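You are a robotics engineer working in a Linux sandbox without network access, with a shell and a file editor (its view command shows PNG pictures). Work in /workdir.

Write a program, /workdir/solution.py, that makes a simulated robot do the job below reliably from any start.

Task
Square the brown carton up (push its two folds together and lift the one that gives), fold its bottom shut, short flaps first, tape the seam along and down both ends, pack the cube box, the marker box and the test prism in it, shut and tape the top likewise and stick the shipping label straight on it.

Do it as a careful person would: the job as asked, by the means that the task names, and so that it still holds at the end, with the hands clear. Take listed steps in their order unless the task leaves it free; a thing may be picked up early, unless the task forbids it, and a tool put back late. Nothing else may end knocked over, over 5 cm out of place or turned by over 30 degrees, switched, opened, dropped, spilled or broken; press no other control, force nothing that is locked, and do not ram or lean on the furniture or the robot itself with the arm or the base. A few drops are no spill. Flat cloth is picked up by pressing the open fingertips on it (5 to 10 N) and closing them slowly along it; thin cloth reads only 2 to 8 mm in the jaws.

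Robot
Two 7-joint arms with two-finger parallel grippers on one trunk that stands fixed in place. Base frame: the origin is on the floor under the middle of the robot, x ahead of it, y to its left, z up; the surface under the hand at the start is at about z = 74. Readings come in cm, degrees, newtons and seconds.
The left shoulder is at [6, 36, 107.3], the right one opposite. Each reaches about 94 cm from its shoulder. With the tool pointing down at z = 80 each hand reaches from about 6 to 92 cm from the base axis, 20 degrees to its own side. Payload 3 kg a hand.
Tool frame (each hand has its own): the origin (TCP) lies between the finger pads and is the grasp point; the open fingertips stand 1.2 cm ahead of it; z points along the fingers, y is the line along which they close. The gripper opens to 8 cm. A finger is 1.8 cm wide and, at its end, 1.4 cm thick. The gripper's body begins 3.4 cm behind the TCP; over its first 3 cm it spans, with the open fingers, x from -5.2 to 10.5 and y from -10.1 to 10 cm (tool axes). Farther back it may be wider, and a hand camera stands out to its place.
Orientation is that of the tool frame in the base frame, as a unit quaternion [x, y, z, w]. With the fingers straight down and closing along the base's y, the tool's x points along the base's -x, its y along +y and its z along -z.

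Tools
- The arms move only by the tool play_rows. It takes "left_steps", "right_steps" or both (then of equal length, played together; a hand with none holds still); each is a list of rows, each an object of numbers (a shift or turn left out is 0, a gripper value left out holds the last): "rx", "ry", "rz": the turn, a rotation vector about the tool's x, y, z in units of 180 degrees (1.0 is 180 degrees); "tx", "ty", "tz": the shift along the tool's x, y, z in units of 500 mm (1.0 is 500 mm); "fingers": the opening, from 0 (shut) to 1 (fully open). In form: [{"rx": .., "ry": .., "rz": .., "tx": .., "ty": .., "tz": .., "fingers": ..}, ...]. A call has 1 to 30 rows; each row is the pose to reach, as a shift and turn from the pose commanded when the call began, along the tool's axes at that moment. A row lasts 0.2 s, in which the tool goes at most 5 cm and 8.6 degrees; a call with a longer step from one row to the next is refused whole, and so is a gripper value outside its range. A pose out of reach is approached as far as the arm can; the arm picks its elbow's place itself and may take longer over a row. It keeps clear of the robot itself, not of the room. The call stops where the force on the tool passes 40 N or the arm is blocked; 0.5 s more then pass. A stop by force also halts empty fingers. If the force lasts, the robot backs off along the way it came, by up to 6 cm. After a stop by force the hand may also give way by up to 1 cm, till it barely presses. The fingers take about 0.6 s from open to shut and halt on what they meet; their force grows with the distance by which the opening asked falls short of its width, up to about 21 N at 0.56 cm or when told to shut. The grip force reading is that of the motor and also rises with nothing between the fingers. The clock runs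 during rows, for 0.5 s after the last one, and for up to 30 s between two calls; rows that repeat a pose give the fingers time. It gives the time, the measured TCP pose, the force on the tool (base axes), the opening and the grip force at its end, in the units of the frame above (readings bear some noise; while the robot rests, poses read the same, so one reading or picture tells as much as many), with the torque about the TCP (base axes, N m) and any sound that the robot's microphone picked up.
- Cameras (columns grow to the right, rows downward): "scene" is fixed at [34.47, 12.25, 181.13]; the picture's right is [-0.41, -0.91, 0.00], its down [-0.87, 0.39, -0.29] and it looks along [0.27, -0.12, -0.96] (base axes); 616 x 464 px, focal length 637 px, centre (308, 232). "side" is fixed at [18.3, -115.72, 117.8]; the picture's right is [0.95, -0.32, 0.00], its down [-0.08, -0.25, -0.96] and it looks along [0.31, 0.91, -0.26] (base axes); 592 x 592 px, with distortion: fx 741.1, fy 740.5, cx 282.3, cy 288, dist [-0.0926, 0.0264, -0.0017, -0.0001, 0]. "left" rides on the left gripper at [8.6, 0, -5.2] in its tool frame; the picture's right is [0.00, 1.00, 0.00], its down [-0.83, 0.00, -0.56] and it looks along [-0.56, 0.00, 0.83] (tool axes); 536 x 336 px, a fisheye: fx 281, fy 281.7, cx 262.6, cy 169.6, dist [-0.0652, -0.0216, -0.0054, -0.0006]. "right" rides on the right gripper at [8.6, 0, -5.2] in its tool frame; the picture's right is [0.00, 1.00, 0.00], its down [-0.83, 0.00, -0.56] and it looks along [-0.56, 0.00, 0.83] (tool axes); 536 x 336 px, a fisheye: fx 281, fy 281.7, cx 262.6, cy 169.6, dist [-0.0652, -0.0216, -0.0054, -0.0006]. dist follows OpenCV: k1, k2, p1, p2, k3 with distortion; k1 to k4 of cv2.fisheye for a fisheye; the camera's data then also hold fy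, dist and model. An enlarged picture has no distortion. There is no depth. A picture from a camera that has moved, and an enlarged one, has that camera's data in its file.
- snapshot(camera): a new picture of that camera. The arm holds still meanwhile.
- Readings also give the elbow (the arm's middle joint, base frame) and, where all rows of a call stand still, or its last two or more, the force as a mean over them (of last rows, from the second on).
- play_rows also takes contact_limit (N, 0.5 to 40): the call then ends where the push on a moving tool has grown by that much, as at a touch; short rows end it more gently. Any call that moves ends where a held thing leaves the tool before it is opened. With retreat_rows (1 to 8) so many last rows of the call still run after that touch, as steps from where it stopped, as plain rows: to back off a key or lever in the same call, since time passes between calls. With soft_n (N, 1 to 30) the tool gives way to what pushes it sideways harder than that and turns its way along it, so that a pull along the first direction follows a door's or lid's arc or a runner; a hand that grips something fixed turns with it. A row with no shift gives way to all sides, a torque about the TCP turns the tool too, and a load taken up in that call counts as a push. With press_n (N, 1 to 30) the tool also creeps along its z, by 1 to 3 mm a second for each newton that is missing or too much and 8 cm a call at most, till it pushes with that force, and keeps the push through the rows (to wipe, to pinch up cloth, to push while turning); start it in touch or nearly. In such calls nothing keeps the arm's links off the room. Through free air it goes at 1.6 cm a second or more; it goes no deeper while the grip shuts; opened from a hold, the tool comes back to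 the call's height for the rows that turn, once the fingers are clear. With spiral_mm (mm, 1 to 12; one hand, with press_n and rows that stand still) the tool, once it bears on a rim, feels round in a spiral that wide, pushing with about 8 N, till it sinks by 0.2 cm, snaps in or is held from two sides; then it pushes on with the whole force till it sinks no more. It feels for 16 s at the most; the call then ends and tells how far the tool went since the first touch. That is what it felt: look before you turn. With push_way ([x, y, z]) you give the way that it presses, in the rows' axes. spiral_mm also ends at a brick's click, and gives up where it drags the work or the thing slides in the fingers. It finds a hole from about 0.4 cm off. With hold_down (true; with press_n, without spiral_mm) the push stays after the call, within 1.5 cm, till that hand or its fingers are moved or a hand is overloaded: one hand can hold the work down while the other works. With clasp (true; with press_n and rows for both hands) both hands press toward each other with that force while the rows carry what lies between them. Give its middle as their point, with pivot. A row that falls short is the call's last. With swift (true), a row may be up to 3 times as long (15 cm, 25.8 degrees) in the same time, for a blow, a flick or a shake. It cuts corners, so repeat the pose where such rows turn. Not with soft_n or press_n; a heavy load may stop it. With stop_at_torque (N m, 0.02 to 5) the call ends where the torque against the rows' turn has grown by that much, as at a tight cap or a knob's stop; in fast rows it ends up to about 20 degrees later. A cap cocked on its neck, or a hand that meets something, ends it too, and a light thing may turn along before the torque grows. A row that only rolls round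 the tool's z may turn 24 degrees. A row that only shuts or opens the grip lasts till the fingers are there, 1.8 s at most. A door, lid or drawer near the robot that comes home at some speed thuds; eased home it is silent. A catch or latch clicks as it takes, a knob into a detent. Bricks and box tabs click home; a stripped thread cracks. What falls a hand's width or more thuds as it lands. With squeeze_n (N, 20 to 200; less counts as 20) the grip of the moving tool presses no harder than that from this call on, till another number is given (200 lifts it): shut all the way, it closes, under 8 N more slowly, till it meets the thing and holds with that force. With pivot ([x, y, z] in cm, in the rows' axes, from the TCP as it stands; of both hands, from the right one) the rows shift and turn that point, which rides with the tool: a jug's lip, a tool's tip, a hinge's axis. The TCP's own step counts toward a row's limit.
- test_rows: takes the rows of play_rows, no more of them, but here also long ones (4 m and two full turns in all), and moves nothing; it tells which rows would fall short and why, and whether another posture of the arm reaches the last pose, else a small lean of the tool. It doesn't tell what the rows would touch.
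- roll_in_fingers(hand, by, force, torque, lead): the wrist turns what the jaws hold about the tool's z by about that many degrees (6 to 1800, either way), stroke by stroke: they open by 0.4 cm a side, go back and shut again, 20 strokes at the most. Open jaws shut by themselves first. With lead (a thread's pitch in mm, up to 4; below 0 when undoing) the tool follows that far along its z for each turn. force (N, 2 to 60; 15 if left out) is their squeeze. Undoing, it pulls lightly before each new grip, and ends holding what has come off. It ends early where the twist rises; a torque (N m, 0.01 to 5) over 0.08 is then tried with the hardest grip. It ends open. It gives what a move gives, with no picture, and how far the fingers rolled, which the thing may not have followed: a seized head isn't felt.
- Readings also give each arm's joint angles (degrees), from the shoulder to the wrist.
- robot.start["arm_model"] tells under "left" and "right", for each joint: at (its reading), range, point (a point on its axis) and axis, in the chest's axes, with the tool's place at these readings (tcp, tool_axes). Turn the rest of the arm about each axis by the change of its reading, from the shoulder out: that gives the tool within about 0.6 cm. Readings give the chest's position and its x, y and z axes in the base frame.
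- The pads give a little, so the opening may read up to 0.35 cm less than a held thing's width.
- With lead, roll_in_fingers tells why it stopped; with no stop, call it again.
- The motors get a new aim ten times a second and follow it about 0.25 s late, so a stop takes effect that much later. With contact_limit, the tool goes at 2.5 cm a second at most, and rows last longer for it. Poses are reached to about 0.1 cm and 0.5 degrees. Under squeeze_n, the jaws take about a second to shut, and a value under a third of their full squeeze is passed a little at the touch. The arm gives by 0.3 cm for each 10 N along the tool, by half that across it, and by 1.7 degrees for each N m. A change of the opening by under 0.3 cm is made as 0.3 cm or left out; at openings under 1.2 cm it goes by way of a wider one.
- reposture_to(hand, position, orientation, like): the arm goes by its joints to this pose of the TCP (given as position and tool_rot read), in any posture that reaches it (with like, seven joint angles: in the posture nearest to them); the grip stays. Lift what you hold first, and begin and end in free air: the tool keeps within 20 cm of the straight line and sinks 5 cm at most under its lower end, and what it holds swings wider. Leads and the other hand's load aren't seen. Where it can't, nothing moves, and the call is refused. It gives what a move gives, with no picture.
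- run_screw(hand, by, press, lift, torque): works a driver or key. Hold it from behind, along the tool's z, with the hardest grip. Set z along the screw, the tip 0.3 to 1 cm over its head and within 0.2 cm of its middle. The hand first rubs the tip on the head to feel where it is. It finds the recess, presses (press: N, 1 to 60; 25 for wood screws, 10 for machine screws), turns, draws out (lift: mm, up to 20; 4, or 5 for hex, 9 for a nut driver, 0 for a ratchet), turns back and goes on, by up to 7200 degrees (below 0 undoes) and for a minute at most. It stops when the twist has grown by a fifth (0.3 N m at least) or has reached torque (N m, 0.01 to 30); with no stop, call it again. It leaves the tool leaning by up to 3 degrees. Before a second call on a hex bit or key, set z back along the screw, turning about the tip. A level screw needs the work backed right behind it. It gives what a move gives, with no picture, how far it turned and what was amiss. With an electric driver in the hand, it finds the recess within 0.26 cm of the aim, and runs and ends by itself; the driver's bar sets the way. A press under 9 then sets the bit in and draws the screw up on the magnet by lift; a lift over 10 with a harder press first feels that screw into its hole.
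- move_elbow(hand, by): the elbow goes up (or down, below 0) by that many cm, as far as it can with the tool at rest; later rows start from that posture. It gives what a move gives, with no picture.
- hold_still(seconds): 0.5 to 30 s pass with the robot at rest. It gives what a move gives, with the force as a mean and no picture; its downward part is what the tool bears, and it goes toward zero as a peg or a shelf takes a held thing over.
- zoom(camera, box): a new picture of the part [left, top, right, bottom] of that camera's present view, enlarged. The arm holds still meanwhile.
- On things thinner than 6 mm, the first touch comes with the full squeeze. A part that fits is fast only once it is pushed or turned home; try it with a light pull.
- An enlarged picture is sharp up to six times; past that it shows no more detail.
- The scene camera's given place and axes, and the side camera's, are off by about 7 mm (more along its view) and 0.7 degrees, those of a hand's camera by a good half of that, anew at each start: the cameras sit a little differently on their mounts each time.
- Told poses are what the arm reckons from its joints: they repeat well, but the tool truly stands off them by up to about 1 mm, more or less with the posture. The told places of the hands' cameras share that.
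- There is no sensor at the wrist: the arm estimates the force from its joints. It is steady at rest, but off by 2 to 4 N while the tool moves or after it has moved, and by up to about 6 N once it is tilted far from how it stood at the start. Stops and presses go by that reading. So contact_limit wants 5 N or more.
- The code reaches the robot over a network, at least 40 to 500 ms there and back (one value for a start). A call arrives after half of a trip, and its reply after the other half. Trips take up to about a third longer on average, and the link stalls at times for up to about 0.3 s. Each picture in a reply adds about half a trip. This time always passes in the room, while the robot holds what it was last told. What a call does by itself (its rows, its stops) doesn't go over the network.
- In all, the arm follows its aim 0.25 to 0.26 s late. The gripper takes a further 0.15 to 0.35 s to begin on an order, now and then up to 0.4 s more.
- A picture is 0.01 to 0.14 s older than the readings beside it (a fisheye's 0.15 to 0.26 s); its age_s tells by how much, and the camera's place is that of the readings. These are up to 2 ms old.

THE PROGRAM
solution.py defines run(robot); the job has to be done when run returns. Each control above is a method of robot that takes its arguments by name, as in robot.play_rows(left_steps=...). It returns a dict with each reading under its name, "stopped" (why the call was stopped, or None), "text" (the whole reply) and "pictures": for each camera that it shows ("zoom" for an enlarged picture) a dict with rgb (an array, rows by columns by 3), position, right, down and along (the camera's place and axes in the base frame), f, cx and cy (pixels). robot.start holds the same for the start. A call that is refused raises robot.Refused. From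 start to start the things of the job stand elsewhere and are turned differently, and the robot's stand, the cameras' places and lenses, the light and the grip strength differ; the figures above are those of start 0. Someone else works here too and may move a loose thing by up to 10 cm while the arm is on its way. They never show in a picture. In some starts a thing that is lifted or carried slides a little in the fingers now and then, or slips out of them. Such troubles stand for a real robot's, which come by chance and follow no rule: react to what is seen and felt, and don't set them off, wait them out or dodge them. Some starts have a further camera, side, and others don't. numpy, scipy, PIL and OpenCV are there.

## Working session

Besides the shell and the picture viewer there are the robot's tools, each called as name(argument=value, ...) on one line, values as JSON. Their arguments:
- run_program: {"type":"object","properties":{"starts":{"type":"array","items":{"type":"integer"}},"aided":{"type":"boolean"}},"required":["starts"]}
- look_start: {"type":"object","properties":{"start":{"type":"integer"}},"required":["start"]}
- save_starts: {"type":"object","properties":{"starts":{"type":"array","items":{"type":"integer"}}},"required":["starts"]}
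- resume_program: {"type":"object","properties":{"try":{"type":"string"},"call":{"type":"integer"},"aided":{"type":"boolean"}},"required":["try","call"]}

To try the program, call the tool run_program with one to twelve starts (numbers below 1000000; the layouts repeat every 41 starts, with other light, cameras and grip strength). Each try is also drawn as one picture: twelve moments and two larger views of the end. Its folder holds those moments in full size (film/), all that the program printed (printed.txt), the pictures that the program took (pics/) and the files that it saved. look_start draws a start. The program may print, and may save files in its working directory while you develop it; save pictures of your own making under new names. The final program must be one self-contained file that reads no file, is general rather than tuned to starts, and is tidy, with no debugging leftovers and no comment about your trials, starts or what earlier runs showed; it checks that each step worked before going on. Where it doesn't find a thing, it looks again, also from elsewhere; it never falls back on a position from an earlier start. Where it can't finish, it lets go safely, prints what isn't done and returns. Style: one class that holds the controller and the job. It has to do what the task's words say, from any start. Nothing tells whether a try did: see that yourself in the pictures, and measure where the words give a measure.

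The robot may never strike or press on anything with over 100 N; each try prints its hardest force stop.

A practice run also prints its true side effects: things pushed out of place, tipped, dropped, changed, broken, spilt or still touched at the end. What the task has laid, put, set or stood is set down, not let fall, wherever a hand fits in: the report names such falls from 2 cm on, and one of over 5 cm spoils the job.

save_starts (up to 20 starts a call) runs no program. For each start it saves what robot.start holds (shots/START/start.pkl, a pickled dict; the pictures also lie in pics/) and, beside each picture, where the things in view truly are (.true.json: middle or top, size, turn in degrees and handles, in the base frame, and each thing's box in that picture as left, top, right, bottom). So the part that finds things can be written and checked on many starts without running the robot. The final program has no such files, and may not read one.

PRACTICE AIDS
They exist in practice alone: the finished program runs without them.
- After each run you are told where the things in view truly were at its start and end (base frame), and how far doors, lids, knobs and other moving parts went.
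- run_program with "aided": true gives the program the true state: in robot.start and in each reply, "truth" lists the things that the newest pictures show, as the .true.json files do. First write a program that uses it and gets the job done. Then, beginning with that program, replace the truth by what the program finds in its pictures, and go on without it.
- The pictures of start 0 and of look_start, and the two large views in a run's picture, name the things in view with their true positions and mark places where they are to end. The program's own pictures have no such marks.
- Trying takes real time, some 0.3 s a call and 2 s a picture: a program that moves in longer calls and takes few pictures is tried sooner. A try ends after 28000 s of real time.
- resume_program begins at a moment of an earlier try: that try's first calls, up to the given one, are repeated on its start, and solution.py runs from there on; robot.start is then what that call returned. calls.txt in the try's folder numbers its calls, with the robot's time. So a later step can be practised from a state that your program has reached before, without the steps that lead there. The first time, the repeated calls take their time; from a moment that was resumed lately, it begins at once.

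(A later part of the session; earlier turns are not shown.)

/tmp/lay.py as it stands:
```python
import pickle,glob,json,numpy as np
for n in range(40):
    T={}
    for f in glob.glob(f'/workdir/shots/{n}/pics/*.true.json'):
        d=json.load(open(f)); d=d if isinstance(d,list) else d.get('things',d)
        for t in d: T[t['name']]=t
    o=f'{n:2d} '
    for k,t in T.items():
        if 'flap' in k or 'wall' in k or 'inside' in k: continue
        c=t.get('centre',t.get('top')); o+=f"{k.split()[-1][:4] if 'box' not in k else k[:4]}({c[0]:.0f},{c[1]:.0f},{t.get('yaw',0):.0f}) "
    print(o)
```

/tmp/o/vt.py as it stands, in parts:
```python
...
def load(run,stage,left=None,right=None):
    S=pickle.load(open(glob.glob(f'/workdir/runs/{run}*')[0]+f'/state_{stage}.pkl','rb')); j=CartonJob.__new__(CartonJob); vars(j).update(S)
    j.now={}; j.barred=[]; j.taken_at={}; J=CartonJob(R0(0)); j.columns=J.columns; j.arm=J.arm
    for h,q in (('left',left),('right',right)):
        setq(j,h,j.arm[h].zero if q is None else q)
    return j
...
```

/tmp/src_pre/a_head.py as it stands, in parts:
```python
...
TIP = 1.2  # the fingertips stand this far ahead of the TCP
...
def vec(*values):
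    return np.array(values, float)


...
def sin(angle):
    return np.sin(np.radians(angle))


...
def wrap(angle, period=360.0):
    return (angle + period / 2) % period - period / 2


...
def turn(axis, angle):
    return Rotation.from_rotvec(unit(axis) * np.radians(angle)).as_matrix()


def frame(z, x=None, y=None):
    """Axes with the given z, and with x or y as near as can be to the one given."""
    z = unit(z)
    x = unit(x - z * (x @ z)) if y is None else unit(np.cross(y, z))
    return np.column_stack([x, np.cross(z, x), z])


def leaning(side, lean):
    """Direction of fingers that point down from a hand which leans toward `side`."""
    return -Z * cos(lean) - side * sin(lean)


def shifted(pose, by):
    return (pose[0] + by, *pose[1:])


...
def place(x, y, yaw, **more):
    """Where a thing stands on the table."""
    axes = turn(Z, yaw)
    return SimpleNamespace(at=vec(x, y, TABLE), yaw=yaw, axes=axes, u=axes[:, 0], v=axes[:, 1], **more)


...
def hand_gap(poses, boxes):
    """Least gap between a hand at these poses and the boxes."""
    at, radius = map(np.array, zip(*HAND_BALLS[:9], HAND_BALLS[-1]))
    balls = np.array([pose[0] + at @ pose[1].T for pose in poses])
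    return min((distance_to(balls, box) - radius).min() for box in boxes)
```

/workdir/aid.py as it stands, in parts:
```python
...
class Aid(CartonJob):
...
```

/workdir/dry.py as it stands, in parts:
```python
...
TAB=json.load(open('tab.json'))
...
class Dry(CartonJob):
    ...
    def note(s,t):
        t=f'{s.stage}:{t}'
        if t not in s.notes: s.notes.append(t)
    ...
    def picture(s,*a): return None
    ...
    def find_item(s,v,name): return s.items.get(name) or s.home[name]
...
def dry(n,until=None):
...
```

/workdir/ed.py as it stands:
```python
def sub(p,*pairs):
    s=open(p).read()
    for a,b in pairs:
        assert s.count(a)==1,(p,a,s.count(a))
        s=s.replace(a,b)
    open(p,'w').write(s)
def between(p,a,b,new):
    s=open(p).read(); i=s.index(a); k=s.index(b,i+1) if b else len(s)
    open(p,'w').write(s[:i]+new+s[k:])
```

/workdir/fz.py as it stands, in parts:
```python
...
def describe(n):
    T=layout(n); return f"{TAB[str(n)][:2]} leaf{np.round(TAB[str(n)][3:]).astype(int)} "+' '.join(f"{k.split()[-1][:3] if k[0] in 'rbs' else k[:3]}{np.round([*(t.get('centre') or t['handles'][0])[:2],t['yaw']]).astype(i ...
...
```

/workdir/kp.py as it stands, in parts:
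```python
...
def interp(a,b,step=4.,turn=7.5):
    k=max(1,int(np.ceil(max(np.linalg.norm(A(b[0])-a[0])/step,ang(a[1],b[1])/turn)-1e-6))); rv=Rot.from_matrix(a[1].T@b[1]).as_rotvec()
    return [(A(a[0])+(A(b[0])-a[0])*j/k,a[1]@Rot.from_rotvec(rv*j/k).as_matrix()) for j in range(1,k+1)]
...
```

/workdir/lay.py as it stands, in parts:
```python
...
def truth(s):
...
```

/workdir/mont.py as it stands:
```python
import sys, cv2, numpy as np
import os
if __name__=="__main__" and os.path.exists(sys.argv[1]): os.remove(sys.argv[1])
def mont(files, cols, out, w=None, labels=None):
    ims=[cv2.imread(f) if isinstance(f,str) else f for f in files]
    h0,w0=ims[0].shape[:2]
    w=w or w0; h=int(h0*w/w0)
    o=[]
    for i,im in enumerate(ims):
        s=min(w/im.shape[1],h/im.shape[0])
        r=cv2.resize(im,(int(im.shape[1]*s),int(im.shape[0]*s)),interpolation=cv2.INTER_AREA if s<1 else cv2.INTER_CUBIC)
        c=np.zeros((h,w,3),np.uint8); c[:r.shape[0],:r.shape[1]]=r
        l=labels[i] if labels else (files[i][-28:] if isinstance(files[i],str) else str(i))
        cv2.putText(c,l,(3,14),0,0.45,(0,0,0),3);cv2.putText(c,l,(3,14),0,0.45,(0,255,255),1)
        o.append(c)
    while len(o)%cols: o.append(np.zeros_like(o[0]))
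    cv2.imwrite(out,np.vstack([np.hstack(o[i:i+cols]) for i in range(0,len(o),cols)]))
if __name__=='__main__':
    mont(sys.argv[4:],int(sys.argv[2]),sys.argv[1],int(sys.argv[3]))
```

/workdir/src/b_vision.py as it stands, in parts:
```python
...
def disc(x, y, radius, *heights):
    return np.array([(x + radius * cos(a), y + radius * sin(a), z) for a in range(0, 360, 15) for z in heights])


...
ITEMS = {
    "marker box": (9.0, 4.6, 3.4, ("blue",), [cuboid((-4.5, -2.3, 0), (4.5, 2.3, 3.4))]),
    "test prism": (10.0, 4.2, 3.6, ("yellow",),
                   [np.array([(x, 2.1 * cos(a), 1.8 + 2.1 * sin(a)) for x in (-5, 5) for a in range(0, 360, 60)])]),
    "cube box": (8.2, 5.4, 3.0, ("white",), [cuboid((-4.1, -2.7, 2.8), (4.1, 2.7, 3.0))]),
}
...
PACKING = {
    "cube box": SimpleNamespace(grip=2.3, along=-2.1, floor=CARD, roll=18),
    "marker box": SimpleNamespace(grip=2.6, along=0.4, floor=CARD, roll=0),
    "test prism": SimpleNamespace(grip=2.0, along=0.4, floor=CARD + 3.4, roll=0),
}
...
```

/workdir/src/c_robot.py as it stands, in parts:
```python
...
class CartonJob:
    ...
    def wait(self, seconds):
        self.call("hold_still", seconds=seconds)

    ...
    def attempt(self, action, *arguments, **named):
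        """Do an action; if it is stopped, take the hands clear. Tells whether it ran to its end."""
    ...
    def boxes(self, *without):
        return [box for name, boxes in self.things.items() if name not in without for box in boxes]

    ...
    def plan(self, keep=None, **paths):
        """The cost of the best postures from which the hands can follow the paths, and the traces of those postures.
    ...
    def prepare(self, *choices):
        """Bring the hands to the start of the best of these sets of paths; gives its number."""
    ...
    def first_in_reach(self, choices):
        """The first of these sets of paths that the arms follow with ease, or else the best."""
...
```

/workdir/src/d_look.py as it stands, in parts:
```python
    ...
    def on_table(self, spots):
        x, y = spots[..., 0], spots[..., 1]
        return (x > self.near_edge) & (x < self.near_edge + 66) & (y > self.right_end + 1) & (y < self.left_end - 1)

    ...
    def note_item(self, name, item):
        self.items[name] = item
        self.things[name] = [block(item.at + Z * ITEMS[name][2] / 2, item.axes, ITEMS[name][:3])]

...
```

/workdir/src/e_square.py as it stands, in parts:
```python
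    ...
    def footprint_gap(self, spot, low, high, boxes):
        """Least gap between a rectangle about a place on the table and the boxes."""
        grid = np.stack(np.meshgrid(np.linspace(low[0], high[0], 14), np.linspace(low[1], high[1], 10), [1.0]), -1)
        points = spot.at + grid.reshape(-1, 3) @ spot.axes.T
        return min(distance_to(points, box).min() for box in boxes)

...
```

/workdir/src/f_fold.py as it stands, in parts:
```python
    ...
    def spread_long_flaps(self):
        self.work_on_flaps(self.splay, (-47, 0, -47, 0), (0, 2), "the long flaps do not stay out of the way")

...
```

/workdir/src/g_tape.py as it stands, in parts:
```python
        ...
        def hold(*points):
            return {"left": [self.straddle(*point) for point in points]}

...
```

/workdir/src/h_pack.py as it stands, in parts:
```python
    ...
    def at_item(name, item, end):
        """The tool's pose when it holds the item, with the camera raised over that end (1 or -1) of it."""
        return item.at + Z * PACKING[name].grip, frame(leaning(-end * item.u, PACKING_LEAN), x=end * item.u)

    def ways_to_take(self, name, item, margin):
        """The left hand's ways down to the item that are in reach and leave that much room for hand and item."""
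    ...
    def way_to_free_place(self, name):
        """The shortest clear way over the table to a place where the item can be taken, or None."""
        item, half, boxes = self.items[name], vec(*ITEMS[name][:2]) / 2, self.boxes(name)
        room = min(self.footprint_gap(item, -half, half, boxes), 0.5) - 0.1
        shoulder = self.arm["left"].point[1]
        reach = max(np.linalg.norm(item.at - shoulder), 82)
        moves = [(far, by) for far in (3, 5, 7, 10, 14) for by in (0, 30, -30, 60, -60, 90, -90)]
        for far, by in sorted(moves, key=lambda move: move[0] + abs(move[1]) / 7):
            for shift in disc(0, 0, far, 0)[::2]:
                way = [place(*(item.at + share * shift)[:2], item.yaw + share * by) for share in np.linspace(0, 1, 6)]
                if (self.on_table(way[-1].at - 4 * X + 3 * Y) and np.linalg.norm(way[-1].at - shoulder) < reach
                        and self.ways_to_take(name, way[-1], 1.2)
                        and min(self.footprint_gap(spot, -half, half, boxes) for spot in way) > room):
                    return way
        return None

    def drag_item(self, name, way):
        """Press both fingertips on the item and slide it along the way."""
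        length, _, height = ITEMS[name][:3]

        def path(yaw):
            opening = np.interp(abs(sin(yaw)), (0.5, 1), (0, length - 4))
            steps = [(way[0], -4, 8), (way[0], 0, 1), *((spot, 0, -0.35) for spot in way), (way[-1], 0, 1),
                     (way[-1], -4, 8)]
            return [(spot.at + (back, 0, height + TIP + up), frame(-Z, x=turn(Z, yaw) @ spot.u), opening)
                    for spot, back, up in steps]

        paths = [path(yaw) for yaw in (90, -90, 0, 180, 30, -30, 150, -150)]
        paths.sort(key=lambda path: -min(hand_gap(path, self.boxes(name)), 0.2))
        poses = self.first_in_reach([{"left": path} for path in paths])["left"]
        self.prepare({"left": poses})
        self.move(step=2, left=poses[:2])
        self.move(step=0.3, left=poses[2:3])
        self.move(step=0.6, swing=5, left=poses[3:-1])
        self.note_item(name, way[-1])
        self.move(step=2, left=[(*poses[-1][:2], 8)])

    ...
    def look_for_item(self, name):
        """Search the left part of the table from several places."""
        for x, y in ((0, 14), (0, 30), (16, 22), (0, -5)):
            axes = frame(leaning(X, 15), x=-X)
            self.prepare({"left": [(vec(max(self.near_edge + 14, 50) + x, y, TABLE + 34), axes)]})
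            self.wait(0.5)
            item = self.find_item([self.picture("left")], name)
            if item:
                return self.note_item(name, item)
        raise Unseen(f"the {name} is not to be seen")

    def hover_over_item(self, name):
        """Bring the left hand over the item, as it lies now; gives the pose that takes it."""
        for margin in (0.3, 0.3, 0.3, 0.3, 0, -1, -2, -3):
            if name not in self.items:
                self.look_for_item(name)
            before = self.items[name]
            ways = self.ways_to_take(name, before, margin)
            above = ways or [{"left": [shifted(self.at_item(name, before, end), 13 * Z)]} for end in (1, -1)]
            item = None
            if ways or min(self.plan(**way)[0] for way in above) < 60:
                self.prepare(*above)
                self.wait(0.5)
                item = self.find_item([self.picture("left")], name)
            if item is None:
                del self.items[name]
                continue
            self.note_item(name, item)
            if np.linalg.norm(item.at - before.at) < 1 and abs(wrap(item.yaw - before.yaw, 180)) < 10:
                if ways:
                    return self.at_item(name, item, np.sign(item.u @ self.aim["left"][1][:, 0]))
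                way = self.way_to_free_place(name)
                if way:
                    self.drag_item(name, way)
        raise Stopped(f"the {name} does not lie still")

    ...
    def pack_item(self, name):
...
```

resume_program(try="081_start69", call=386, aided=true)

```text
start 69: the program ran to its end; ended at 1175 s after 99 calls; force stops 0; side effects: none; picture: runs/090_start69/film.png
truly, at the start (base frame, cm): brown carton middle [49.1, -13.5, 74.2], turned -57.0 degrees; cube box middle [69.3, 2.4, 75.5], turned -80.0 degrees; brown carton inside top [45.3, -16.0, 82.3], turned -57.0 degrees; marker box middle [50.7, 10.6, 75.7], turned 60.0 degrees; test prism middle [46.1, 31.1, 75.8], turned 76.0 degrees; shipping label middle [71.2, 22.0, 81.5], turned -74.0 degrees; brown carton back bottom flap middle [50.1, -31.9, 75.1], turned to 0.0 degrees (shut 90.0, open 0.0); brown carton back wall middle [57.7, -27.0, 75.1], turned to 178.0 degrees (shut 90.0, open 0.0); brown carton front bottom flap middle [41.4, -18.5, 74.2], turned to 0.0 degrees (shut 90.0, open 0.0); brown carton right bottom flap middle [52.0, -34.3, 74.5], turned to -0.0 degrees (shut 90.0, open 0.0); brown carton left bottom flap middle [40.1, -15.8, 74.8], turned to 0.0 degrees (shut 90.0, open 0.0); brown carton left wall middle [47.4, -11.0, 74.8], turned to 2.0 degrees (shut 90.0, open 0.0); brown carton back top flap middle [65.4, -22.0, 75.1], turned to 0.0 degrees (shut 90.0, open 0.0); brown carton front top flap middle [56.7, -8.6, 74.2], turned to 0.0 degrees (shut 90.0, open 0.0); brown carton left top flap middle [54.8, -6.3, 74.8], turned to 0.0 degrees (shut 90.0, open 0.0); label feeder middle [73.7, 22.7, 77.7], turned -74.0 degrees
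truly, at the end (base frame, cm): brown carton middle [59.0, -18.0, 79.2], turned -77.0 degrees; shipping label middle [71.2, 22.0, 81.5], turned -74.0 degrees; brown carton right top flap middle [52.5, -26.9, 83.9], turned to 89.9 degrees (shut 90.0, open 0.0); brown carton left top flap middle [49.5, -13.0, 83.9], turned to 89.9 degrees (shut 90.0, open 0.0); brown carton back top flap middle [47.0, -21.0, 84.3], turned to 90.1 degrees (shut 90.0, open 0.0); brown carton front top flap middle [55.0, -18.9, 84.3], turned to 90.2 degrees (shut 90.0, open 0.0); brown carton left wall middle [48.5, -9.1, 79.2], turned to 88.8 degrees (shut 90.0, open 0.0); brown carton right wall middle [53.5, -30.9, 79.2], turned to 88.8 degrees (shut 90.0, open 0.0); brown carton back wall middle [43.1, -21.9, 79.2], turned to 91.2 degrees (shut 90.0, open 0.0); brown carton back bottom flap middle [47.0, -21.0, 74.2], turned to 90.0 degrees (shut 90.0, open 0.0); red tape gun middle [52.4, -61.0, 76.9], turned -165.0 degrees
truly, parts that move: brown carton back bottom flap turns from 90 (shut) to 0 (open) degrees: 0 at the start, 0 to 90 on the way, 90 at the end; brown carton back wall turns from 90 (shut) to 0 (open) degrees: 178 at the start, 91.2 to 178 on the way, 91.2 at the end; brown carton front bottom flap turns from 90 (shut) to 0 (open) degrees: 0 at the start, 0 to 0 on the way, 0 at the end; brown carton right bottom flap turns from 90 (shut) to 0 (open) degrees: -0 at the start, -0 to 89.7 on the way, 89.7 at the end; brown carton left bottom flap turns from 90 (shut) to 0 (open) degrees: 0 at the start, 0 to 0 on the way, 0 at the end; brown carton left wall turns from 90 (shut) to 0 (open) degrees: 2 at the start, 2 to 88.8 on the way, 88.8 at the end; brown carton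 back top flap turns from 90 (shut) to 0 (open) degrees: 0 at the start, 0 to 90.3 on the way, 90.1 at the end; brown carton front top flap turns from 90 (shut) to 0 (open) degrees: 0 at the start, 0 to 90.3 on the way, 90.2 at the end
slide 3.50
gun slide handle [3.4 0.  0. ] centre [12.7  1.7 -0.7]
slide 3.50
gun slide handle [3.4 0.  0. ] centre [12.7  1.7 -0.7]
STOPPED 419 in lay_tape: the tape gun has slid in the hand
slide 0.00
gun slide handle [-0.6  0.   0. ] centre [ 8.8  1.7 -0. ]
slide 0.00
gun slide handle [-0.6 -0.   0.1] centre [ 8.8  1.7 -0.1]
slide 0.00
gun slide handle [-0.5 -0.1  0. ] centre [ 8.8  1.7 -0.1]
bare 0
done: tape2 485
```

```bash
cd /workdir; cat v/o.txt; export OMP_NUM_THREADS=1; cat > x11.py <<'EOF'
from fz import *
for n in (1033,1040,1045,1075,1128,1136,1156,1161,1032,1069): print(n,describe(n))
print('real')
import lay
for n in range(41):
    if str(n) in TAB and TAB[str(n)][0]>45: 
        T=lay.truth(n); print(n,np.round(TAB[str(n)]).astype(int),' '.join(f"{k.split()[-1][:3] if k[0] in 'rbs' else k[:3]}{np.round([*(t.get('centre') or t['handles'][0])[:2],t['yaw']]).astype(int)}" for k,t in T.items() if k in ITEMS or k in ('brown carton','shipping label')))
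EOF
python x11.py; grep -h -E "^(1033|1040|1045|1075|1128|1136|1156|1161|1032|1069) " v/fz?.txt | cut -c1-330
```

```text
0 xe 39.333333333333336 st [ 54.33 -13.  ] legs 140 cpu 31 
9 xe 39.666666666666664 st [ 54.67 -13.  ] legs 147 cpu 33 
16 xe 39.333333333333336 st [ 54.33 -13.  ] legs 146 cpu 32 
39 xe 35.99999999999999 st [ 54. -13.] legs 147 cpu 35 tape:grasp_gun cost 22 | tape2:play:steady left ball20 feeder -1 | tape2:play:let go left ball20 feeder -1
5 xe 39.0 st [ 54. -13.] legs 152 cpu 34 square:open_walls left ball24 feeder -1 | tape:grasp_gun cost 22 | pack:DRAG cube [-4.  2.] -30 | tape2:play:steady left ball20 feeder -0 | tape2:play:let go left ball20 feeder -0
18 xe 39.333333333333336 st [ 54.33 -13.  ] legs 151 cpu 29 pack:DRAG test [-4.  2.] 0
1033 [48.4, np.int64(47)] leaf[ 97 -14   1] mar[  74   34 -143] tes[ 60  25 -83] cub[ 80   2 -57] gun[ 67 -48 -13] car[ 66 -13 -74] lab[  74   18 -127]
1040 [48.4, np.int64(47)] leaf[ 94 -22  -3] mar[63  8 10] tes[ 85  11 -12] cub[ 56  24 -43] gun[ 58 -57  12] car[ 60  -9 -78] lab[  74   26 -118]
1045 [48.8, np.int64(47)] leaf[ 92 -11  -8] mar[63  9 -7] tes[ 55  16 -93] cub[ 67  30 119] gun[ 64 -54  -4] car[ 66 -12 -95] lab[  73   18 -120]
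1075 [47.5, np.int64(47)] leaf[ 90 -29   5] mar[ 68   8 -10] tes[  56   26 -210] cub[ 67  35 164] gun[ 67 -57 -14] car[ 58  -8 -15] lab[ 74  22 -60]
1128 [50.0, np.int64(47)] leaf[ 96 -15   0] mar[61 11 14] tes[  83    4 -190] cub[ 62  23 -45] gun[ 70 -57  14] car[ 63  -7 -69] lab[  73   31 -108]
1136 [51.5, np.int64(52)] leaf[ 97 -10   8] mar[ 72  38 114] tes[ 84   8 -30] cub[ 57  24 151] gun[ 66 -42  -1] car[ 61  -5 -91] lab[ 80  25 -66]
1156 [48.5, np.int64(47)] leaf[ 89 -10  -9] mar[ 53  36 -30] tes[85  4  6] cub[59  8 79] gun[ 57 -57 -20] car[ 63 -13 -82] lab[ 73  16 -81]
1161 [46.2, np.int64(47)] leaf[ 96 -22  -1] mar[ 62  16 -97] tes[72 14 13] cub[  79    2 -176] gun[ 60 -54 -27] car[ 72 -14 -97] lab[ 79  25 -86]
1032 [49.4, np.int64(52)] leaf[ 97 -20  -8] mar[ 84  16 -31] tes[  56   28 -218] cub[74 33 15] gun[ 63 -49 -26] car[ 71   2 -54] lab[ 85  36 -50]
1069 [51.9, np.int64(47)] leaf[ 96 -25   1] mar[63 35 40] tes[ 72  18 -88] cub[80 37 -3] gun[ 60 -50  16] car[61 -3 -1] lab[ 88  26 -60]
real
1 [ 52  47 -75  91  -8  -1] car[ 64 -10 -77] cub[ 61  10 113] mar[ 77  16 -13] tes[ 62  29 125] lab[  76   30 -108]
6 [ 49  47 -76  94 -16  -4] car[ 62  -8 -78] cub[  56   14 -105] mar[ 68  11 166] tes[  57   27 -102] lab[  79   27 -127]
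7 [ 49  47 -78  95 -23  -1] car[ 72 -16 -69] cub[ 57  12 123] mar[ 72  10 -45] tes[ 68  27 138] lab[  85   23 -109]
12 [ 48  56 -67  98  -9   0] car[ 68   3 -90] cub[ 80  42 153] mar[ 84  19 168] tes[ 56  32 146] lab[ 83  30 -90]
14 [ 49  52 -71  99 -12   0] car[ 63  -6 -97] cub[  65   23 -107] mar[78 33 99] tes[56 25 14] lab[ 88  24 -65]
17 [ 49  57 -66  94 -21   9] car[ 73  -4 -95] cub[  57    9 -112] mar[ 68  22 173] tes[61 40 64] lab[ 88  27 -94]
25 [ 49  51 -72  93 -16  -5] cub[  70   15 -119] mar[  69   36 -111] tes[  63   25 -104] lab[ 85  22 -83] car[ 69  -5 -93]
26 [ 46  52 -70  88 -12   2] car[ 54  -5 -71] cub[47 27 82] mar[57 19 60] tes[  56   34 -153] lab[  73   19 -108]
32 [ 50  47 -75  98 -19   2] car[ 66 -12 -83] cub[ 74  17 -98] mar[ 76  33 -88] tes[ 66  28 -67] lab[ 83  20 -90]
1032 xe 49.4 st [61.4 -7. ] legs 13 cpu 3 square:open_walls cost 10001 | square:FAIL the arms have no posture for the next move in square_up>attempt>open_walls>prepare
1033 xe 48.4 st [60.4 -9. ] legs 116 cpu 34 pack:FAIL the cube box could not be packed in pack>pack_item>pack_item | label:take_label left ball23 test prism -1
1040 xe 48.4 st [ 60.4 -11. ] legs 144 cpu 52 pack:DRAG mark [-2.  4.] 30 | pack:FAIL the test prism could not be packed in pack>pack_item>pack_item
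1045 xe 48.8 st [ 60.8 -11. ] legs 131 cpu 43 square:open_walls left ball24 feeder -0 | pack:FAIL the marker box could not be packed in pack>pack_item>pack_item
1069 xe 51.9 st [62.4 -7. ] legs 10 cpu 6 room:drag_flat cost 63 | room:FAIL the arms have no posture for the next move in make_room>attempt>drag_flat>prepare
1075 xe 47.5 st [59.5 -9. ] legs 133 cpu 53 pack:FAIL the marker box could not be packed in pack>pack_item>pack_item
1128 xe 50.0 st [62. -9.] legs 148 cpu 32 pack:DRAG cube [-4.  2.] 0 | pack:DRAG mark [2. 4.] 30 | pack:FAIL the test prism could not be packed in pack>pack_item>pack_item
1136 xe 51.5 st [62. -7.] legs 136 cpu 45 pack:FAIL the test prism could not be packed in pack>pack_item>pack_item
1156 xe 48.5 st [ 60.5 -13. ] legs 133 cpu 36 square:open_walls left ball24 feeder -0 | tape:grasp_gun cost 23 | pack:DRAG cube [-2.  4.] 0 | pack:FAIL the test prism could not be packed in pack>pack_item>pack_item
1161 xe 46.2 st [59.7 -9. ] legs 126 cpu 49 pack:FAIL the cube box could not be packed in pack>pack_item>pack_item
```

```bash
cd /workdir; export OMP_NUM_THREADS=1; cat > x12.py <<'EOF'
from fz import *
import pickle,os
for n in map(int,sys.argv[1:]):
    j=dry(n,'pack'); j.spread_long_flaps(); pickle.dump({k:v for k,v in vars(j).items() if k!='robot'},open(f'v/pack{n}.pkl','wb'))
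    for name in PACKING:
        it=j.items[name]; boxes=j.boxes(name)
        o=f'{n} {name} {it.at[:2].round()} y{wrap(it.yaw,180):.0f} ways {len(j.ways_to_take(name,it,0.3))} '
        for end in (1,-1):
            g=j.at_item(name,it,end); o+=f'| gap {hand_gap([g],boxes):.1f} cost {j.plan(left=[shifted(g,13*Z),g])[0]:.0f} above {j.plan(left=[shifted(g,13*Z)])[0]:.0f} '
        if not j.ways_to_take(name,it,0.3):
            w=j.way_to_free_place(name); o+=f'drag {w and ((w[-1].at-it.at)[:2].round(),w[-1].yaw-it.yaw)}'
            print(o,flush=True)
        del j.things[name]
EOF
(python x12.py 1033 1040 1045 1075 > v/o.txt 2>&1 &); python x12.py 1128 1136 1156 1161; sleep 15; cat v/o.txt
```

```text
1128 cube box [62. 23.] y-45 ways 0 | gap -2.6 cost 2 above 2 | gap -2.3 cost 1 above 1 drag (array([-4.,  2.]), np.float64(0.0))
1128 marker box [61. 11.] y14 ways 0 | gap -6.0 cost 10 above 1 | gap -5.1 cost 9 above 1 drag (array([2., 4.]), np.float64(30.0))
1128 test prism [83.  4.] y80 ways 0 | gap 2.0 cost 10000 above 10000 | gap -0.1 cost 10000 above 10000 drag (array([-3.,  1.]), np.float64(0.0))
1136 test prism [84.  8.] y60 ways 0 | gap 2.0 cost 10000 above 10000 | gap 1.6 cost 10000 above 10000 drag (array([-2.,  3.]), np.float64(30.0))
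1156 cube box [59.  8.] y79 ways 0 | gap -3.4 cost 51 above 1 | gap -1.8 cost 1 above 1 drag (array([-2.,  4.]), np.float64(0.0))
1156 test prism [85.  4.] y-84 ways 0 | gap -0.6 cost 10000 above 10000 | gap 0.4 cost 10000 above 10000 drag (array([-4., -3.]), np.float64(0.0))
1161 cube box [79.  2.] y4 ways 0 | gap 0.3 cost 10000 above 10000 | gap -3.5 cost 79 above 2 drag None
1161 marker box [62. 16.] y83 ways 0 | gap -1.0 cost 1 above 1 | gap -1.8 cost 43 above 1 drag (array([2., 3.]), np.float64(0.0))
1033 cube box [80.  2.] y-57 ways 0 | gap -2.6 cost 46 above 3 | gap -3.9 cost 10000 above 10000 drag None
1040 marker box [63.  8.] y10 ways 0 | gap -7.5 cost 32 above 1 | gap -4.0 cost 4 above 1 drag (array([-2.,  4.]), np.float64(30.0))
1040 test prism [85. 11.] y78 ways 0 | gap 2.3 cost 10000 above 10000 | gap -2.0 cost 10000 above 10000 drag (array([-2., -3.]), np.float64(30.0))
1045 marker box [63.  9.] y-7 ways 0 | gap -6.0 cost 15 above 2 | gap -5.7 cost 8 above 1 drag None
1075 marker box [68.  8.] y-10 ways 0 | gap -6.0 cost 40 above 1 | gap -3.7 cost 3 above 2 drag None
```

```bash
cd /workdir; export OMP_NUM_THREADS=1; cp -r src old/src_090; python - <<'EOF'
from ed import *
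between('src/h_pack.py','    def drag_item(','        self.prepare({"left": poses})','''    def drag_item(self, name, way):
        """Press both fingertips on the item and slide it along the way; the hand leans back only if it has to."""
        length, _, height = ITEMS[name][:3]

        def path(yaw, lean):
            def pose(spot, back, up):
                ahead = turn(Z, yaw) @ spot.u
                axes = frame(leaning(-ahead, lean), x=ahead)
                return spot.at + (back, 0, height + up) - axes @ (-0.9 * (lean > 0), 0, TIP), axes, opening

            opening = np.interp(abs(sin(yaw)), (0.5, 1), (0, length - 4))
            return [pose(way[0], -4, 8), pose(way[0], 0, 1), *(pose(spot, 0, -0.35) for spot in way),
                    pose(way[-1], 0, 1), pose(way[-1], -4, 8)]

        holds = [(yaw, lean) for lean in (0, 30) for yaw in (90, -90, 0, 180, 30, -30, 150, -150)]
        holds.sort(key=lambda hold: hold[1] / 20 - min(hand_gap(path(*hold), self.boxes(name)), 0.2))
        poses = self.first_in_reach([{"left": path(*hold)} for hold in holds])["left"]
''')
sub('src/h_pack.py',
('''            item = None
            if ways or min(self.plan(**way)[0] for way in above) < 60:
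                self.prepare(*above)
                self.wait(0.5)
                item = self.find_item([self.picture("left")], name)
''','''            if ways or min(self.plan(**way)[0] for way in above) < 60:
                self.prepare(*above)
                self.wait(0.5)
                item = self.find_item([self.picture("left")], name)
            else:
                item = self.look_for_item(name)
'''),
('''                return self.note_item(name, item)
''','''                return item
'''),
('''                self.look_for_item(name)
            before''','''                self.note_item(name, self.look_for_item(name))
            before'''),
('(3, 5, 7, 10, 14)','(3, 5, 7, 10, 14, 19)'),
)
EOF
python lint.py; cat > x13.py <<'EOF'
from fz import *
import pickle
for n in map(int,sys.argv[1:]):
    j=Dry(n); vars(j).update(pickle.load(open(f'v/pack{n}.pkl','rb'))); j.notes=[]; j.stage='pack'; t0=time.time()
    for name in PACKING:
        try: j.pack_item(name)
        except RuntimeError as e: j.note('FAIL '+str(e)); break
    print(n,'cpu %.0f'%(time.time()-t0),' | '.join(j.notes),flush=True)
EOF
(python x13.py 1033 1040 1045 1075 > v/o.txt 2>&1 &); python x13.py 1128 1136 1156 1161; sleep 25; cat v/o.txt
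```

```text
lint done 2342 lines, longest 120
1128 cpu 4 pack:DRAG cube [-4.  2.] 0 | pack:DRAG mark [2. 4.] 30 | pack:DRAG test [-3.  1.] 0
1136 cpu 5 pack:drag_item cost 26 | pack:DRAG test [-2.  3.] 30
1156 cpu 3 pack:DRAG cube [-2.  4.] 0 | pack:drag_item cost 28 | pack:DRAG test [-4. -3.] 0
1161 cpu 15 pack:FAIL the cube box could not be packed
1033 cpu 9 pack:FAIL the cube box could not be packed
1040 cpu 5 pack:DRAG mark [-2.  4.] 30 | pack:DRAG test [-2. -3.] 30
```

```bash
cd /workdir; cat v/o.txt; cat > pr4.py <<'EOF'

def drags(self):
    first = self.first_in_reach
    self.first_in_reach = lambda ch: first([c for c in ch if abs(c["left"][0][1][2, 2]) < 0.95])
    for name in PACKING:
        item = self.look_for_item(name); self.note_item(name, item)
        half, boxes = vec(*ITEMS[name][:2]) / 2, self.boxes(name)
        ways = [[place(*(item.at + s * sh)[:2], item.yaw + s * 30) for s in np.linspace(0, 1, 6)] for sh in disc(0, 0, 5, 0)[::2]]
        way = max((w for w in ways if w[-1].at[0] < item.at[0] + 1 and self.on_table(w[-1].at - 6 * X)), key=lambda w: min(self.footprint_gap(s, -half, half, boxes) for s in w[2:]))
        ok = self.attempt(self.drag_item, name, way)
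        new = self.look_for_item(name); self.note_item(name, new)
        print("DRAG", name, ok, "wanted", (way[-1].at - item.at)[:2], "got", (new.at - item.at)[:2], "%.0f" % wrap(new.yaw - item.yaw, 180), "tilt", self.T[name].get("tilt"))
Aid.make_room = drags
EOF
./mk last=room quiet pr4.py
```

```text
1033 cpu 9 pack:FAIL the cube box could not be packed
1040 cpu 5 pack:DRAG mark [-2.  4.] 30 | pack:DRAG test [-2. -3.] 30
```

run_program(starts=[12,14], aided=true)

```text
start 12: the program crashed; ended at 82 s after 44 calls; force stops 0; side effects: none; picture: runs/091_start12/film.png
truly, at the start (base frame, cm): brown carton middle [67.5, 3.0, 74.2], turned -90.0 degrees; cube box middle [79.8, 41.9, 75.5], turned 153.0 degrees; brown carton inside top [63.0, 3.0, 82.3], turned -90.0 degrees; marker box middle [83.8, 18.6, 75.7], turned 168.0 degrees; test prism middle [56.5, 31.6, 75.8], turned 146.0 degrees; shipping label middle [83.0, 30.0, 81.5], turned -90.0 degrees; brown carton back bottom flap middle [58.4, -13.0, 75.1], turned to 0.0 degrees (shut 90.0, open 0.0); brown carton front bottom flap middle [58.4, 3.0, 74.2], turned to 0.0 degrees (shut 90.0, open 0.0); brown carton right bottom flap middle [58.8, -16.0, 74.5], turned to -0.0 degrees (shut 90.0, open 0.0); brown carton left bottom flap middle [58.8, 6.0, 74.8], turned to 0.0 degrees (shut 90.0, open 0.0); brown carton back wall middle [67.5, -13.0, 75.1], turned to 178.0 degrees (shut 90.0, open 0.0); brown carton right wall middle [67.5, -16.0, 74.5], turned to 2.0 degrees (shut 90.0, open 0.0); brown carton left wall middle [67.5, 6.0, 74.8], turned to 2.0 degrees (shut 90.0, open 0.0); brown carton back top flap middle [76.6, -13.0, 75.1], turned to 0.0 degrees (shut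 90.0, open 0.0); brown carton right top flap middle [76.2, -16.0, 74.5], turned to -0.0 degrees (shut 90.0, open 0.0); brown carton front top flap middle [76.6, 3.0, 74.2], turned to 0.0 degrees (shut 90.0, open 0.0)
truly, at the end (base frame, cm): cube box middle [79.4, 47.4, 75.5], turned 176.0 degrees; brown carton inside top [63.0, 3.0, 82.3], turned -90.0 degrees; marker box middle [79.7, 18.9, 75.7], turned -170.0 degrees; test prism middle [56.6, 36.5, 75.8], turned 176.0 degrees; shipping label middle [83.0, 30.0, 81.5], turned -90.0 degrees; brown carton left bottom flap middle [58.8, 6.0, 74.8], turned to 0.0 degrees (shut 90.0, open 0.0); brown carton left wall middle [67.5, 6.0, 74.8], turned to 2.0 degrees (shut 90.0, open 0.0); brown carton front bottom flap middle [58.4, 3.0, 74.2], turned to 0.0 degrees (shut 90.0, open 0.0); brown carton left top flap middle [76.2, 6.0, 74.8], turned to 0.0 degrees (shut 90.0, open 0.0); brown carton front top flap middle [76.6, 3.0, 74.2], turned to 0.0 degrees (shut 90.0, open 0.0); label feeder middle [85.6, 30.0, 77.7], turned -90.0 degrees; brown carton back bottom flap middle [58.4, -13.0, 75.1], turned to 0.0 degrees (shut 90.0, open 0.0); brown carton back wall middle [67.5, -13.0, 75.1], turned to 178.0 degrees (shut 90.0, open 0.0); red tape gun middle [69.9, -38.3, 76.9], turned 5.0 degrees; brown carton back top flap middle [76.6, -13.0, 75.1], turned to 0.0 degrees (shut 90.0, open 0.0); brown carton right bottom flap middle [58.8, -16.0, 74.5], turned to -0.0 degrees (shut 90.0, open 0.0)
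truly, parts that move: brown carton back bottom flap turns from 90 (shut) to 0 (open) degrees: 0 at the start, 0 to 0 on the way, 0 at the end; brown carton front bottom flap turns from 90 (shut) to 0 (open) degrees: 0 at the start, 0 to 0 on the way, 0 at the end; brown carton right bottom flap turns from 90 (shut) to 0 (open) degrees: -0 at the start, -0 to -0 on the way, -0 at the end; brown carton left bottom flap turns from 90 (shut) to 0 (open) degrees: 0 at the start, 0 to 0 on the way, 0 at the end; brown carton back wall turns from 90 (shut) to 0 (open) degrees: 178 at the start, 178 to 178 on the way, 178 at the end; brown carton right wall turns from 90 (shut) to 0 (open) degrees: 2 at the start, 2 to 2 on the way, 2 at the end; brown carton left wall turns from 90 (shut) to 0 (open) degrees: 2 at the start, 2 to 2 on the way, 2 at the end; brown carton back top flap turns from 90 (shut) to 0 (open) degrees: 0 at the start, 0 to 0 on the way, 0 at the end
JUMP cube box [79.8, 41.9, 75.5] -> [79.4, 47.4, 75.5] calls 18..19
DRAG cube box True wanted [0. 5.] got [ 20.5 -46.4] -84 tilt 0
JUMP marker box [83.8, 18.6, 75.7] -> [79.7, 18.9, 75.7] calls 29..30
DRAG marker box True wanted [-5.  0.] got [-4.2  0.3] 22 tilt 0
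JUMP test prism [56.5, 31.6, 75.8] -> [56.6, 36.5, 75.8] calls 39..40
DRAG test prism True wanted [0. 5.] got [-0.   4.9] 31 tilt 0
FAILED in room call 44: Traceback (most recent call last):
  File "solution.py", line 2503, in run
    pickle.dump(self.state(), open("state_%s.pkl" % name, "wb"))
    ~~~~~~~~~~~^^^^^^^^^^^^^^^^^^^^^^^^^^^^^^^^^^^^^^^^^^^^^^^^^
AttributeError: Can't get local object 'drags.<locals>.<lambda>'

Traceback (most recent call last):
  File "solution.py", line 2503, in run
    pickle.dump(self.state(), open("state_%s.pkl" % name, "wb"))
    ~~~~~~~~~~~^^^^^^^^^^^^^^^^^^^^^^^^^^^^^^^^^^^^^^^^^^^^^^^^^
AttributeError: Can't get local object 'drags.<locals>.<lambda>'

During handling of the above exception, another exception occurred:

Traceback (most recent call last):
  File "solution.py", line 2522, in run
    job.run()
    ~~~~~~~^^
  File "solution.py", line 2508, in run
    pickle.dump(self.state(), open("state_failed.pkl", "wb"))
    ~~~~~~~~~~~^^^^^^^^^^^^^^^^^^^^^^^^^^^^^^^^^^^^^^^^^^^^^^
AttributeError: Can't get local object 'drags.<locals>.<lambda>'

start 14: the program crashed; ended at 83 s after 43 calls; force stops 0; side effects: none; picture: runs/091_start14/film.png
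truly, at the start (base frame, cm): brown carton middle [62.6, -5.8, 74.2], turned -97.0 degrees; cube box middle [65.2, 23.2, 75.5], turned -107.0 degrees; brown carton inside top [58.2, -5.2, 82.3], turned -97.0 degrees; marker box middle [77.7, 33.4, 75.7], turned 99.0 degrees; test prism middle [55.7, 25.1, 75.8], turned 14.0 degrees; shipping label middle [87.9, 23.6, 81.5], turned -65.0 degrees; brown carton left wall middle [63.0, -2.8, 74.8], turned to 2.0 degrees (shut 90.0, open 0.0); brown carton back wall middle [60.6, -21.7, 75.1], turned to 178.0 degrees (shut 90.0, open 0.0); brown carton left bottom flap middle [54.4, -1.7, 74.8], turned to 0.0 degrees (shut 90.0, open 0.0); brown carton front bottom flap middle [53.6, -4.6, 74.2], turned to 0.0 degrees (shut 90.0, open 0.0); brown carton back bottom flap middle [51.5, -20.5, 75.1], turned to 0.0 degrees (shut 90.0, open 0.0); brown carton left top flap middle [71.7, -4.0, 74.8], turned to 0.0 degrees (shut 90.0, open 0.0); brown carton front top flap middle [71.7, -7.0, 74.2], turned to 0.0 degrees (shut 90.0, open 0.0); brown carton back top flap middle [69.6, -22.9, 75.1], turned to 0.0 degrees (shut 90.0, open 0.0); brown carton right wall middle [60.2, -24.7, 74.5], turned to 2.0 degrees (shut 90.0, open 0.0); brown carton right bottom flap middle [51.5, -23.5, 74.5], turned to -0.0 degrees (shut 90.0, open 0.0)
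truly, at the end (base frame, cm): cube box middle [65.0, 28.1, 75.5], turned -77.0 degrees; brown carton inside top [58.2, -5.2, 82.3], turned -97.0 degrees; marker box middle [75.3, 37.6, 75.7], turned 128.0 degrees; test prism middle [55.9, 20.2, 75.8], turned 43.0 degrees; shipping label middle [87.9, 23.6, 81.5], turned -65.0 degrees; brown carton left wall middle [63.0, -2.8, 74.8], turned to 2.0 degrees (shut 90.0, open 0.0); brown carton left bottom flap middle [54.4, -1.7, 74.8], turned to 0.0 degrees (shut 90.0, open 0.0); brown carton left top flap middle [71.7, -4.0, 74.8], turned to 0.0 degrees (shut 90.0, open 0.0); brown carton front bottom flap middle [53.6, -4.6, 74.2], turned to 0.0 degrees (shut 90.0, open 0.0); brown carton front top flap middle [71.7, -7.0, 74.2], turned to 0.0 degrees (shut 90.0, open 0.0); brown carton right bottom flap middle [51.5, -23.5, 74.5], turned to -0.0 degrees (shut 90.0, open 0.0); brown carton back bottom flap middle [51.5, -20.5, 75.1], turned to 0.0 degrees (shut 90.0, open 0.0); brown carton right wall middle [60.2, -24.7, 74.5], turned to 2.0 degrees (shut 90.0, open 0.0); brown carton back wall middle [60.6, -21.7, 75.1], turned to 178.0 degrees (shut 90.0, open 0.0); label feeder middle [90.2, 24.7, 77.7], turned -65.0 degrees
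truly, parts that move: brown carton left wall turns from 90 (shut) to 0 (open) degrees: 2 at the start, 2 to 2 on the way, 2 at the end; brown carton back wall turns from 90 (shut) to 0 (open) degrees: 178 at the start, 178 to 178 on the way, 178 at the end; brown carton left bottom flap turns from 90 (shut) to 0 (open) degrees: 0 at the start, 0 to 0 on the way, 0 at the end; brown carton front bottom flap turns from 90 (shut) to 0 (open) degrees: 0 at the start, 0 to 0 on the way, 0 at the end; brown carton back bottom flap turns from 90 (shut) to 0 (open) degrees: 0 at the start, 0 to 0 on the way, 0 at the end; brown carton left top flap turns from 90 (shut) to 0 (open) degrees: 0 at the start, 0 to 0 on the way, 0 at the end; brown carton front top flap turns from 90 (shut) to 0 (open) degrees: 0 at the start, 0 to 0 on the way, 0 at the end; brown carton back top flap turns from 90 (shut) to 0 (open) degrees: 0 at the start, 0 to 0 on the way, 0 at the end
JUMP cube box [65.2, 23.2, 75.5] -> [65.0, 28.1, 75.5] calls 17..18
DRAG cube box True wanted [0. 5.] got [-0.1  5. ] 29 tilt 0
JUMP marker box [77.7, 33.4, 75.7] -> [75.3, 37.6, 75.7] calls 28..29
DRAG marker box True wanted [-2.5  4.3] got [-2.5  4.2] 30 tilt 0
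JUMP test prism [55.7, 25.1, 75.8] -> [55.9, 20.2, 75.8] calls 38..39
DRAG test prism True wanted [ 0. -5.] got [ 0.2 -5.1] 30 tilt 0
FAILED in room call 43: Traceback (most recent call last):
  File "solution.py", line 2503, in run
    pickle.dump(self.state(), open("state_%s.pkl" % name, "wb"))
    ~~~~~~~~~~~^^^^^^^^^^^^^^^^^^^^^^^^^^^^^^^^^^^^^^^^^^^^^^^^^
AttributeError: Can't get local object 'drags.<locals>.<lambda>'

Traceback (most recent call last):
  File "solution.py", line 2503, in run
    pickle.dump(self.state(), open("state_%s.pkl" % name, "wb"))
    ~~~~~~~~~~~^^^^^^^^^^^^^^^^^^^^^^^^^^^^^^^^^^^^^^^^^^^^^^^^^
AttributeError: Can't get local object 'drags.<locals>.<lambda>'

During handling of the above exception, another exception occurred:

Traceback (most recent call last):
  File "solution.py", line 2522, in run
    job.run()
    ~~~~~~~^^
  File "solution.py", line 2508, in run
    pickle.dump(self.state(), open("state_failed.pkl", "wb"))
    ~~~~~~~~~~~^^^^^^^^^^^^^^^^^^^^^^^^^^^^^^^^^^^^^^^^^^^^^^
AttributeError: Can't get local object 'drags.<locals>.<lambda>'
```

```bash
cd /workdir; grep -E "^## (item|tab)" runs/091_start12/log.txt runs/091_start14/log.txt | cut -c1-220; ls runs/091_start12/pics/*.png | tr '\n' ' '; ls runs/091_start12
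```

```text
runs/091_start12/log.txt:## tab 48 56 -67 leaf None cam [ 0.5  0.5 -0.2 -0.1 -0.2 -0.3] [-0.2 -0.1  0.5 -0.4 -0.1  0. ] carton:[0.1 0. ]-0 pe gun:[0.4 0.1]0  label:[ 0.  -0.1]-0 er box:[ 0.1 -0. ]-1  prism:[0.1 0.2]1 be 
runs/091_start12/log.txt:## item cube box [78.2 41.8] y61 s0.44 true ([79.8, 41.9, 75.5], 153.0)
runs/091_start12/log.txt:## item cube box [98.7 -4.6] y157 s0.75 true ([79.4, 47.4, 75.5], 176.0)
runs/091_start12/log.txt:## item marker box [83.9 18.6] y168 s0.93 true ([83.8, 18.6, 75.7], 168.0)
runs/091_start12/log.txt:## item marker box [79.8 19. ] y10 s0.93 true ([79.7, 18.9, 75.7], -170.0)
runs/091_start12/log.txt:## item test prism [56.7 31.7] y56 s0.89 true ([56.5, 31.6, 75.8], 146.0)
runs/091_start12/log.txt:## item test prism [56.7 36.6] y86 s0.89 true ([56.6, 36.5, 75.8], 176.0)
runs/091_start14/log.txt:## tab 48 51 -71 leaf [ 98.9 -11.6] cam [-0.2  0.2  0.1 -0.1 -0.4 -0.2] [ 0.2  0.  -0.1 -0.3  0.   0.1] carton:[0.1 0. ]-0 pe gun:-  label:[-0.2  0. ]-0 er box:[0.2 0. ]-0  prism:[-0.1  0.2]-0 be
runs/091_start14/log.txt:## item cube box [65.1 23. ] y73 s0.85 true ([65.2, 23.2, 75.5], -107.0)
runs/091_start14/log.txt:## item cube box [65.1 28. ] y102 s0.83 true ([65.0, 28.1, 75.5], -77.0)
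runs/091_start14/log.txt:## item marker box [77.9 33.6] y98 s0.92 true ([77.7, 33.4, 75.7], 99.0)
runs/091_start14/log.txt:## item marker box [75.4 37.7] y129 s0.93 true ([75.3, 37.6, 75.7], 128.0)
runs/091_start14/log.txt:## item test prism [55.6 25.4] y103 s0.90 true ([55.7, 25.1, 75.8], 14.0)
runs/091_start14/log.txt:## item test prism [55.8 20.3] y133 s0.90 true ([55.9, 20.2, 75.8], 43.0)
runs/091_start12/pics/000_left.png runs/091_start12/pics/000_right.png runs/091_start12/pics/000_scene.png runs/091_start12/pics/000_side.png runs/091_start12/pics/002_left.png runs/091_start12/pics/003_right.png runs/091_start12/pics/006_left.png runs/091_start12/pics/007_right.png runs/091_start12/pics/012_left.png runs/091_start12/pics/013_right.png runs/091_start12/pics/017_left.png runs/091_start12/pics/030_left.png runs/091_start12/pics/032_left.png runs/091_start12/pics/043_left.png runs/091_start12/pics/045_left.png runs/091_start12/pics/056_left.png calls.txt
film
film.png
log.txt
pics
printed.txt
solution.py
state_failed.pkl
state_room.pkl
state_survey.pkl
```

```bash
cd /workdir; python mont.py v/a.png 3 536 runs/091_start12/pics/{002_left,003_right,006_left,007_right,012_left,013_right,017_left,030_left,000_scene}.png; grep -h "^## tab" runs/*/log.txt | grep -c "leaf None"; grep -H "^## tab" runs/*/log.txt | grep "leaf None" | cut -c1-70;  grep -h "^## tab" runs/*/log.txt | wc -l
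```

```text
1
runs/091_start12/log.txt:## tab 48 56 -67 leaf None cam [ 0.5  0.5 -0.
55
```

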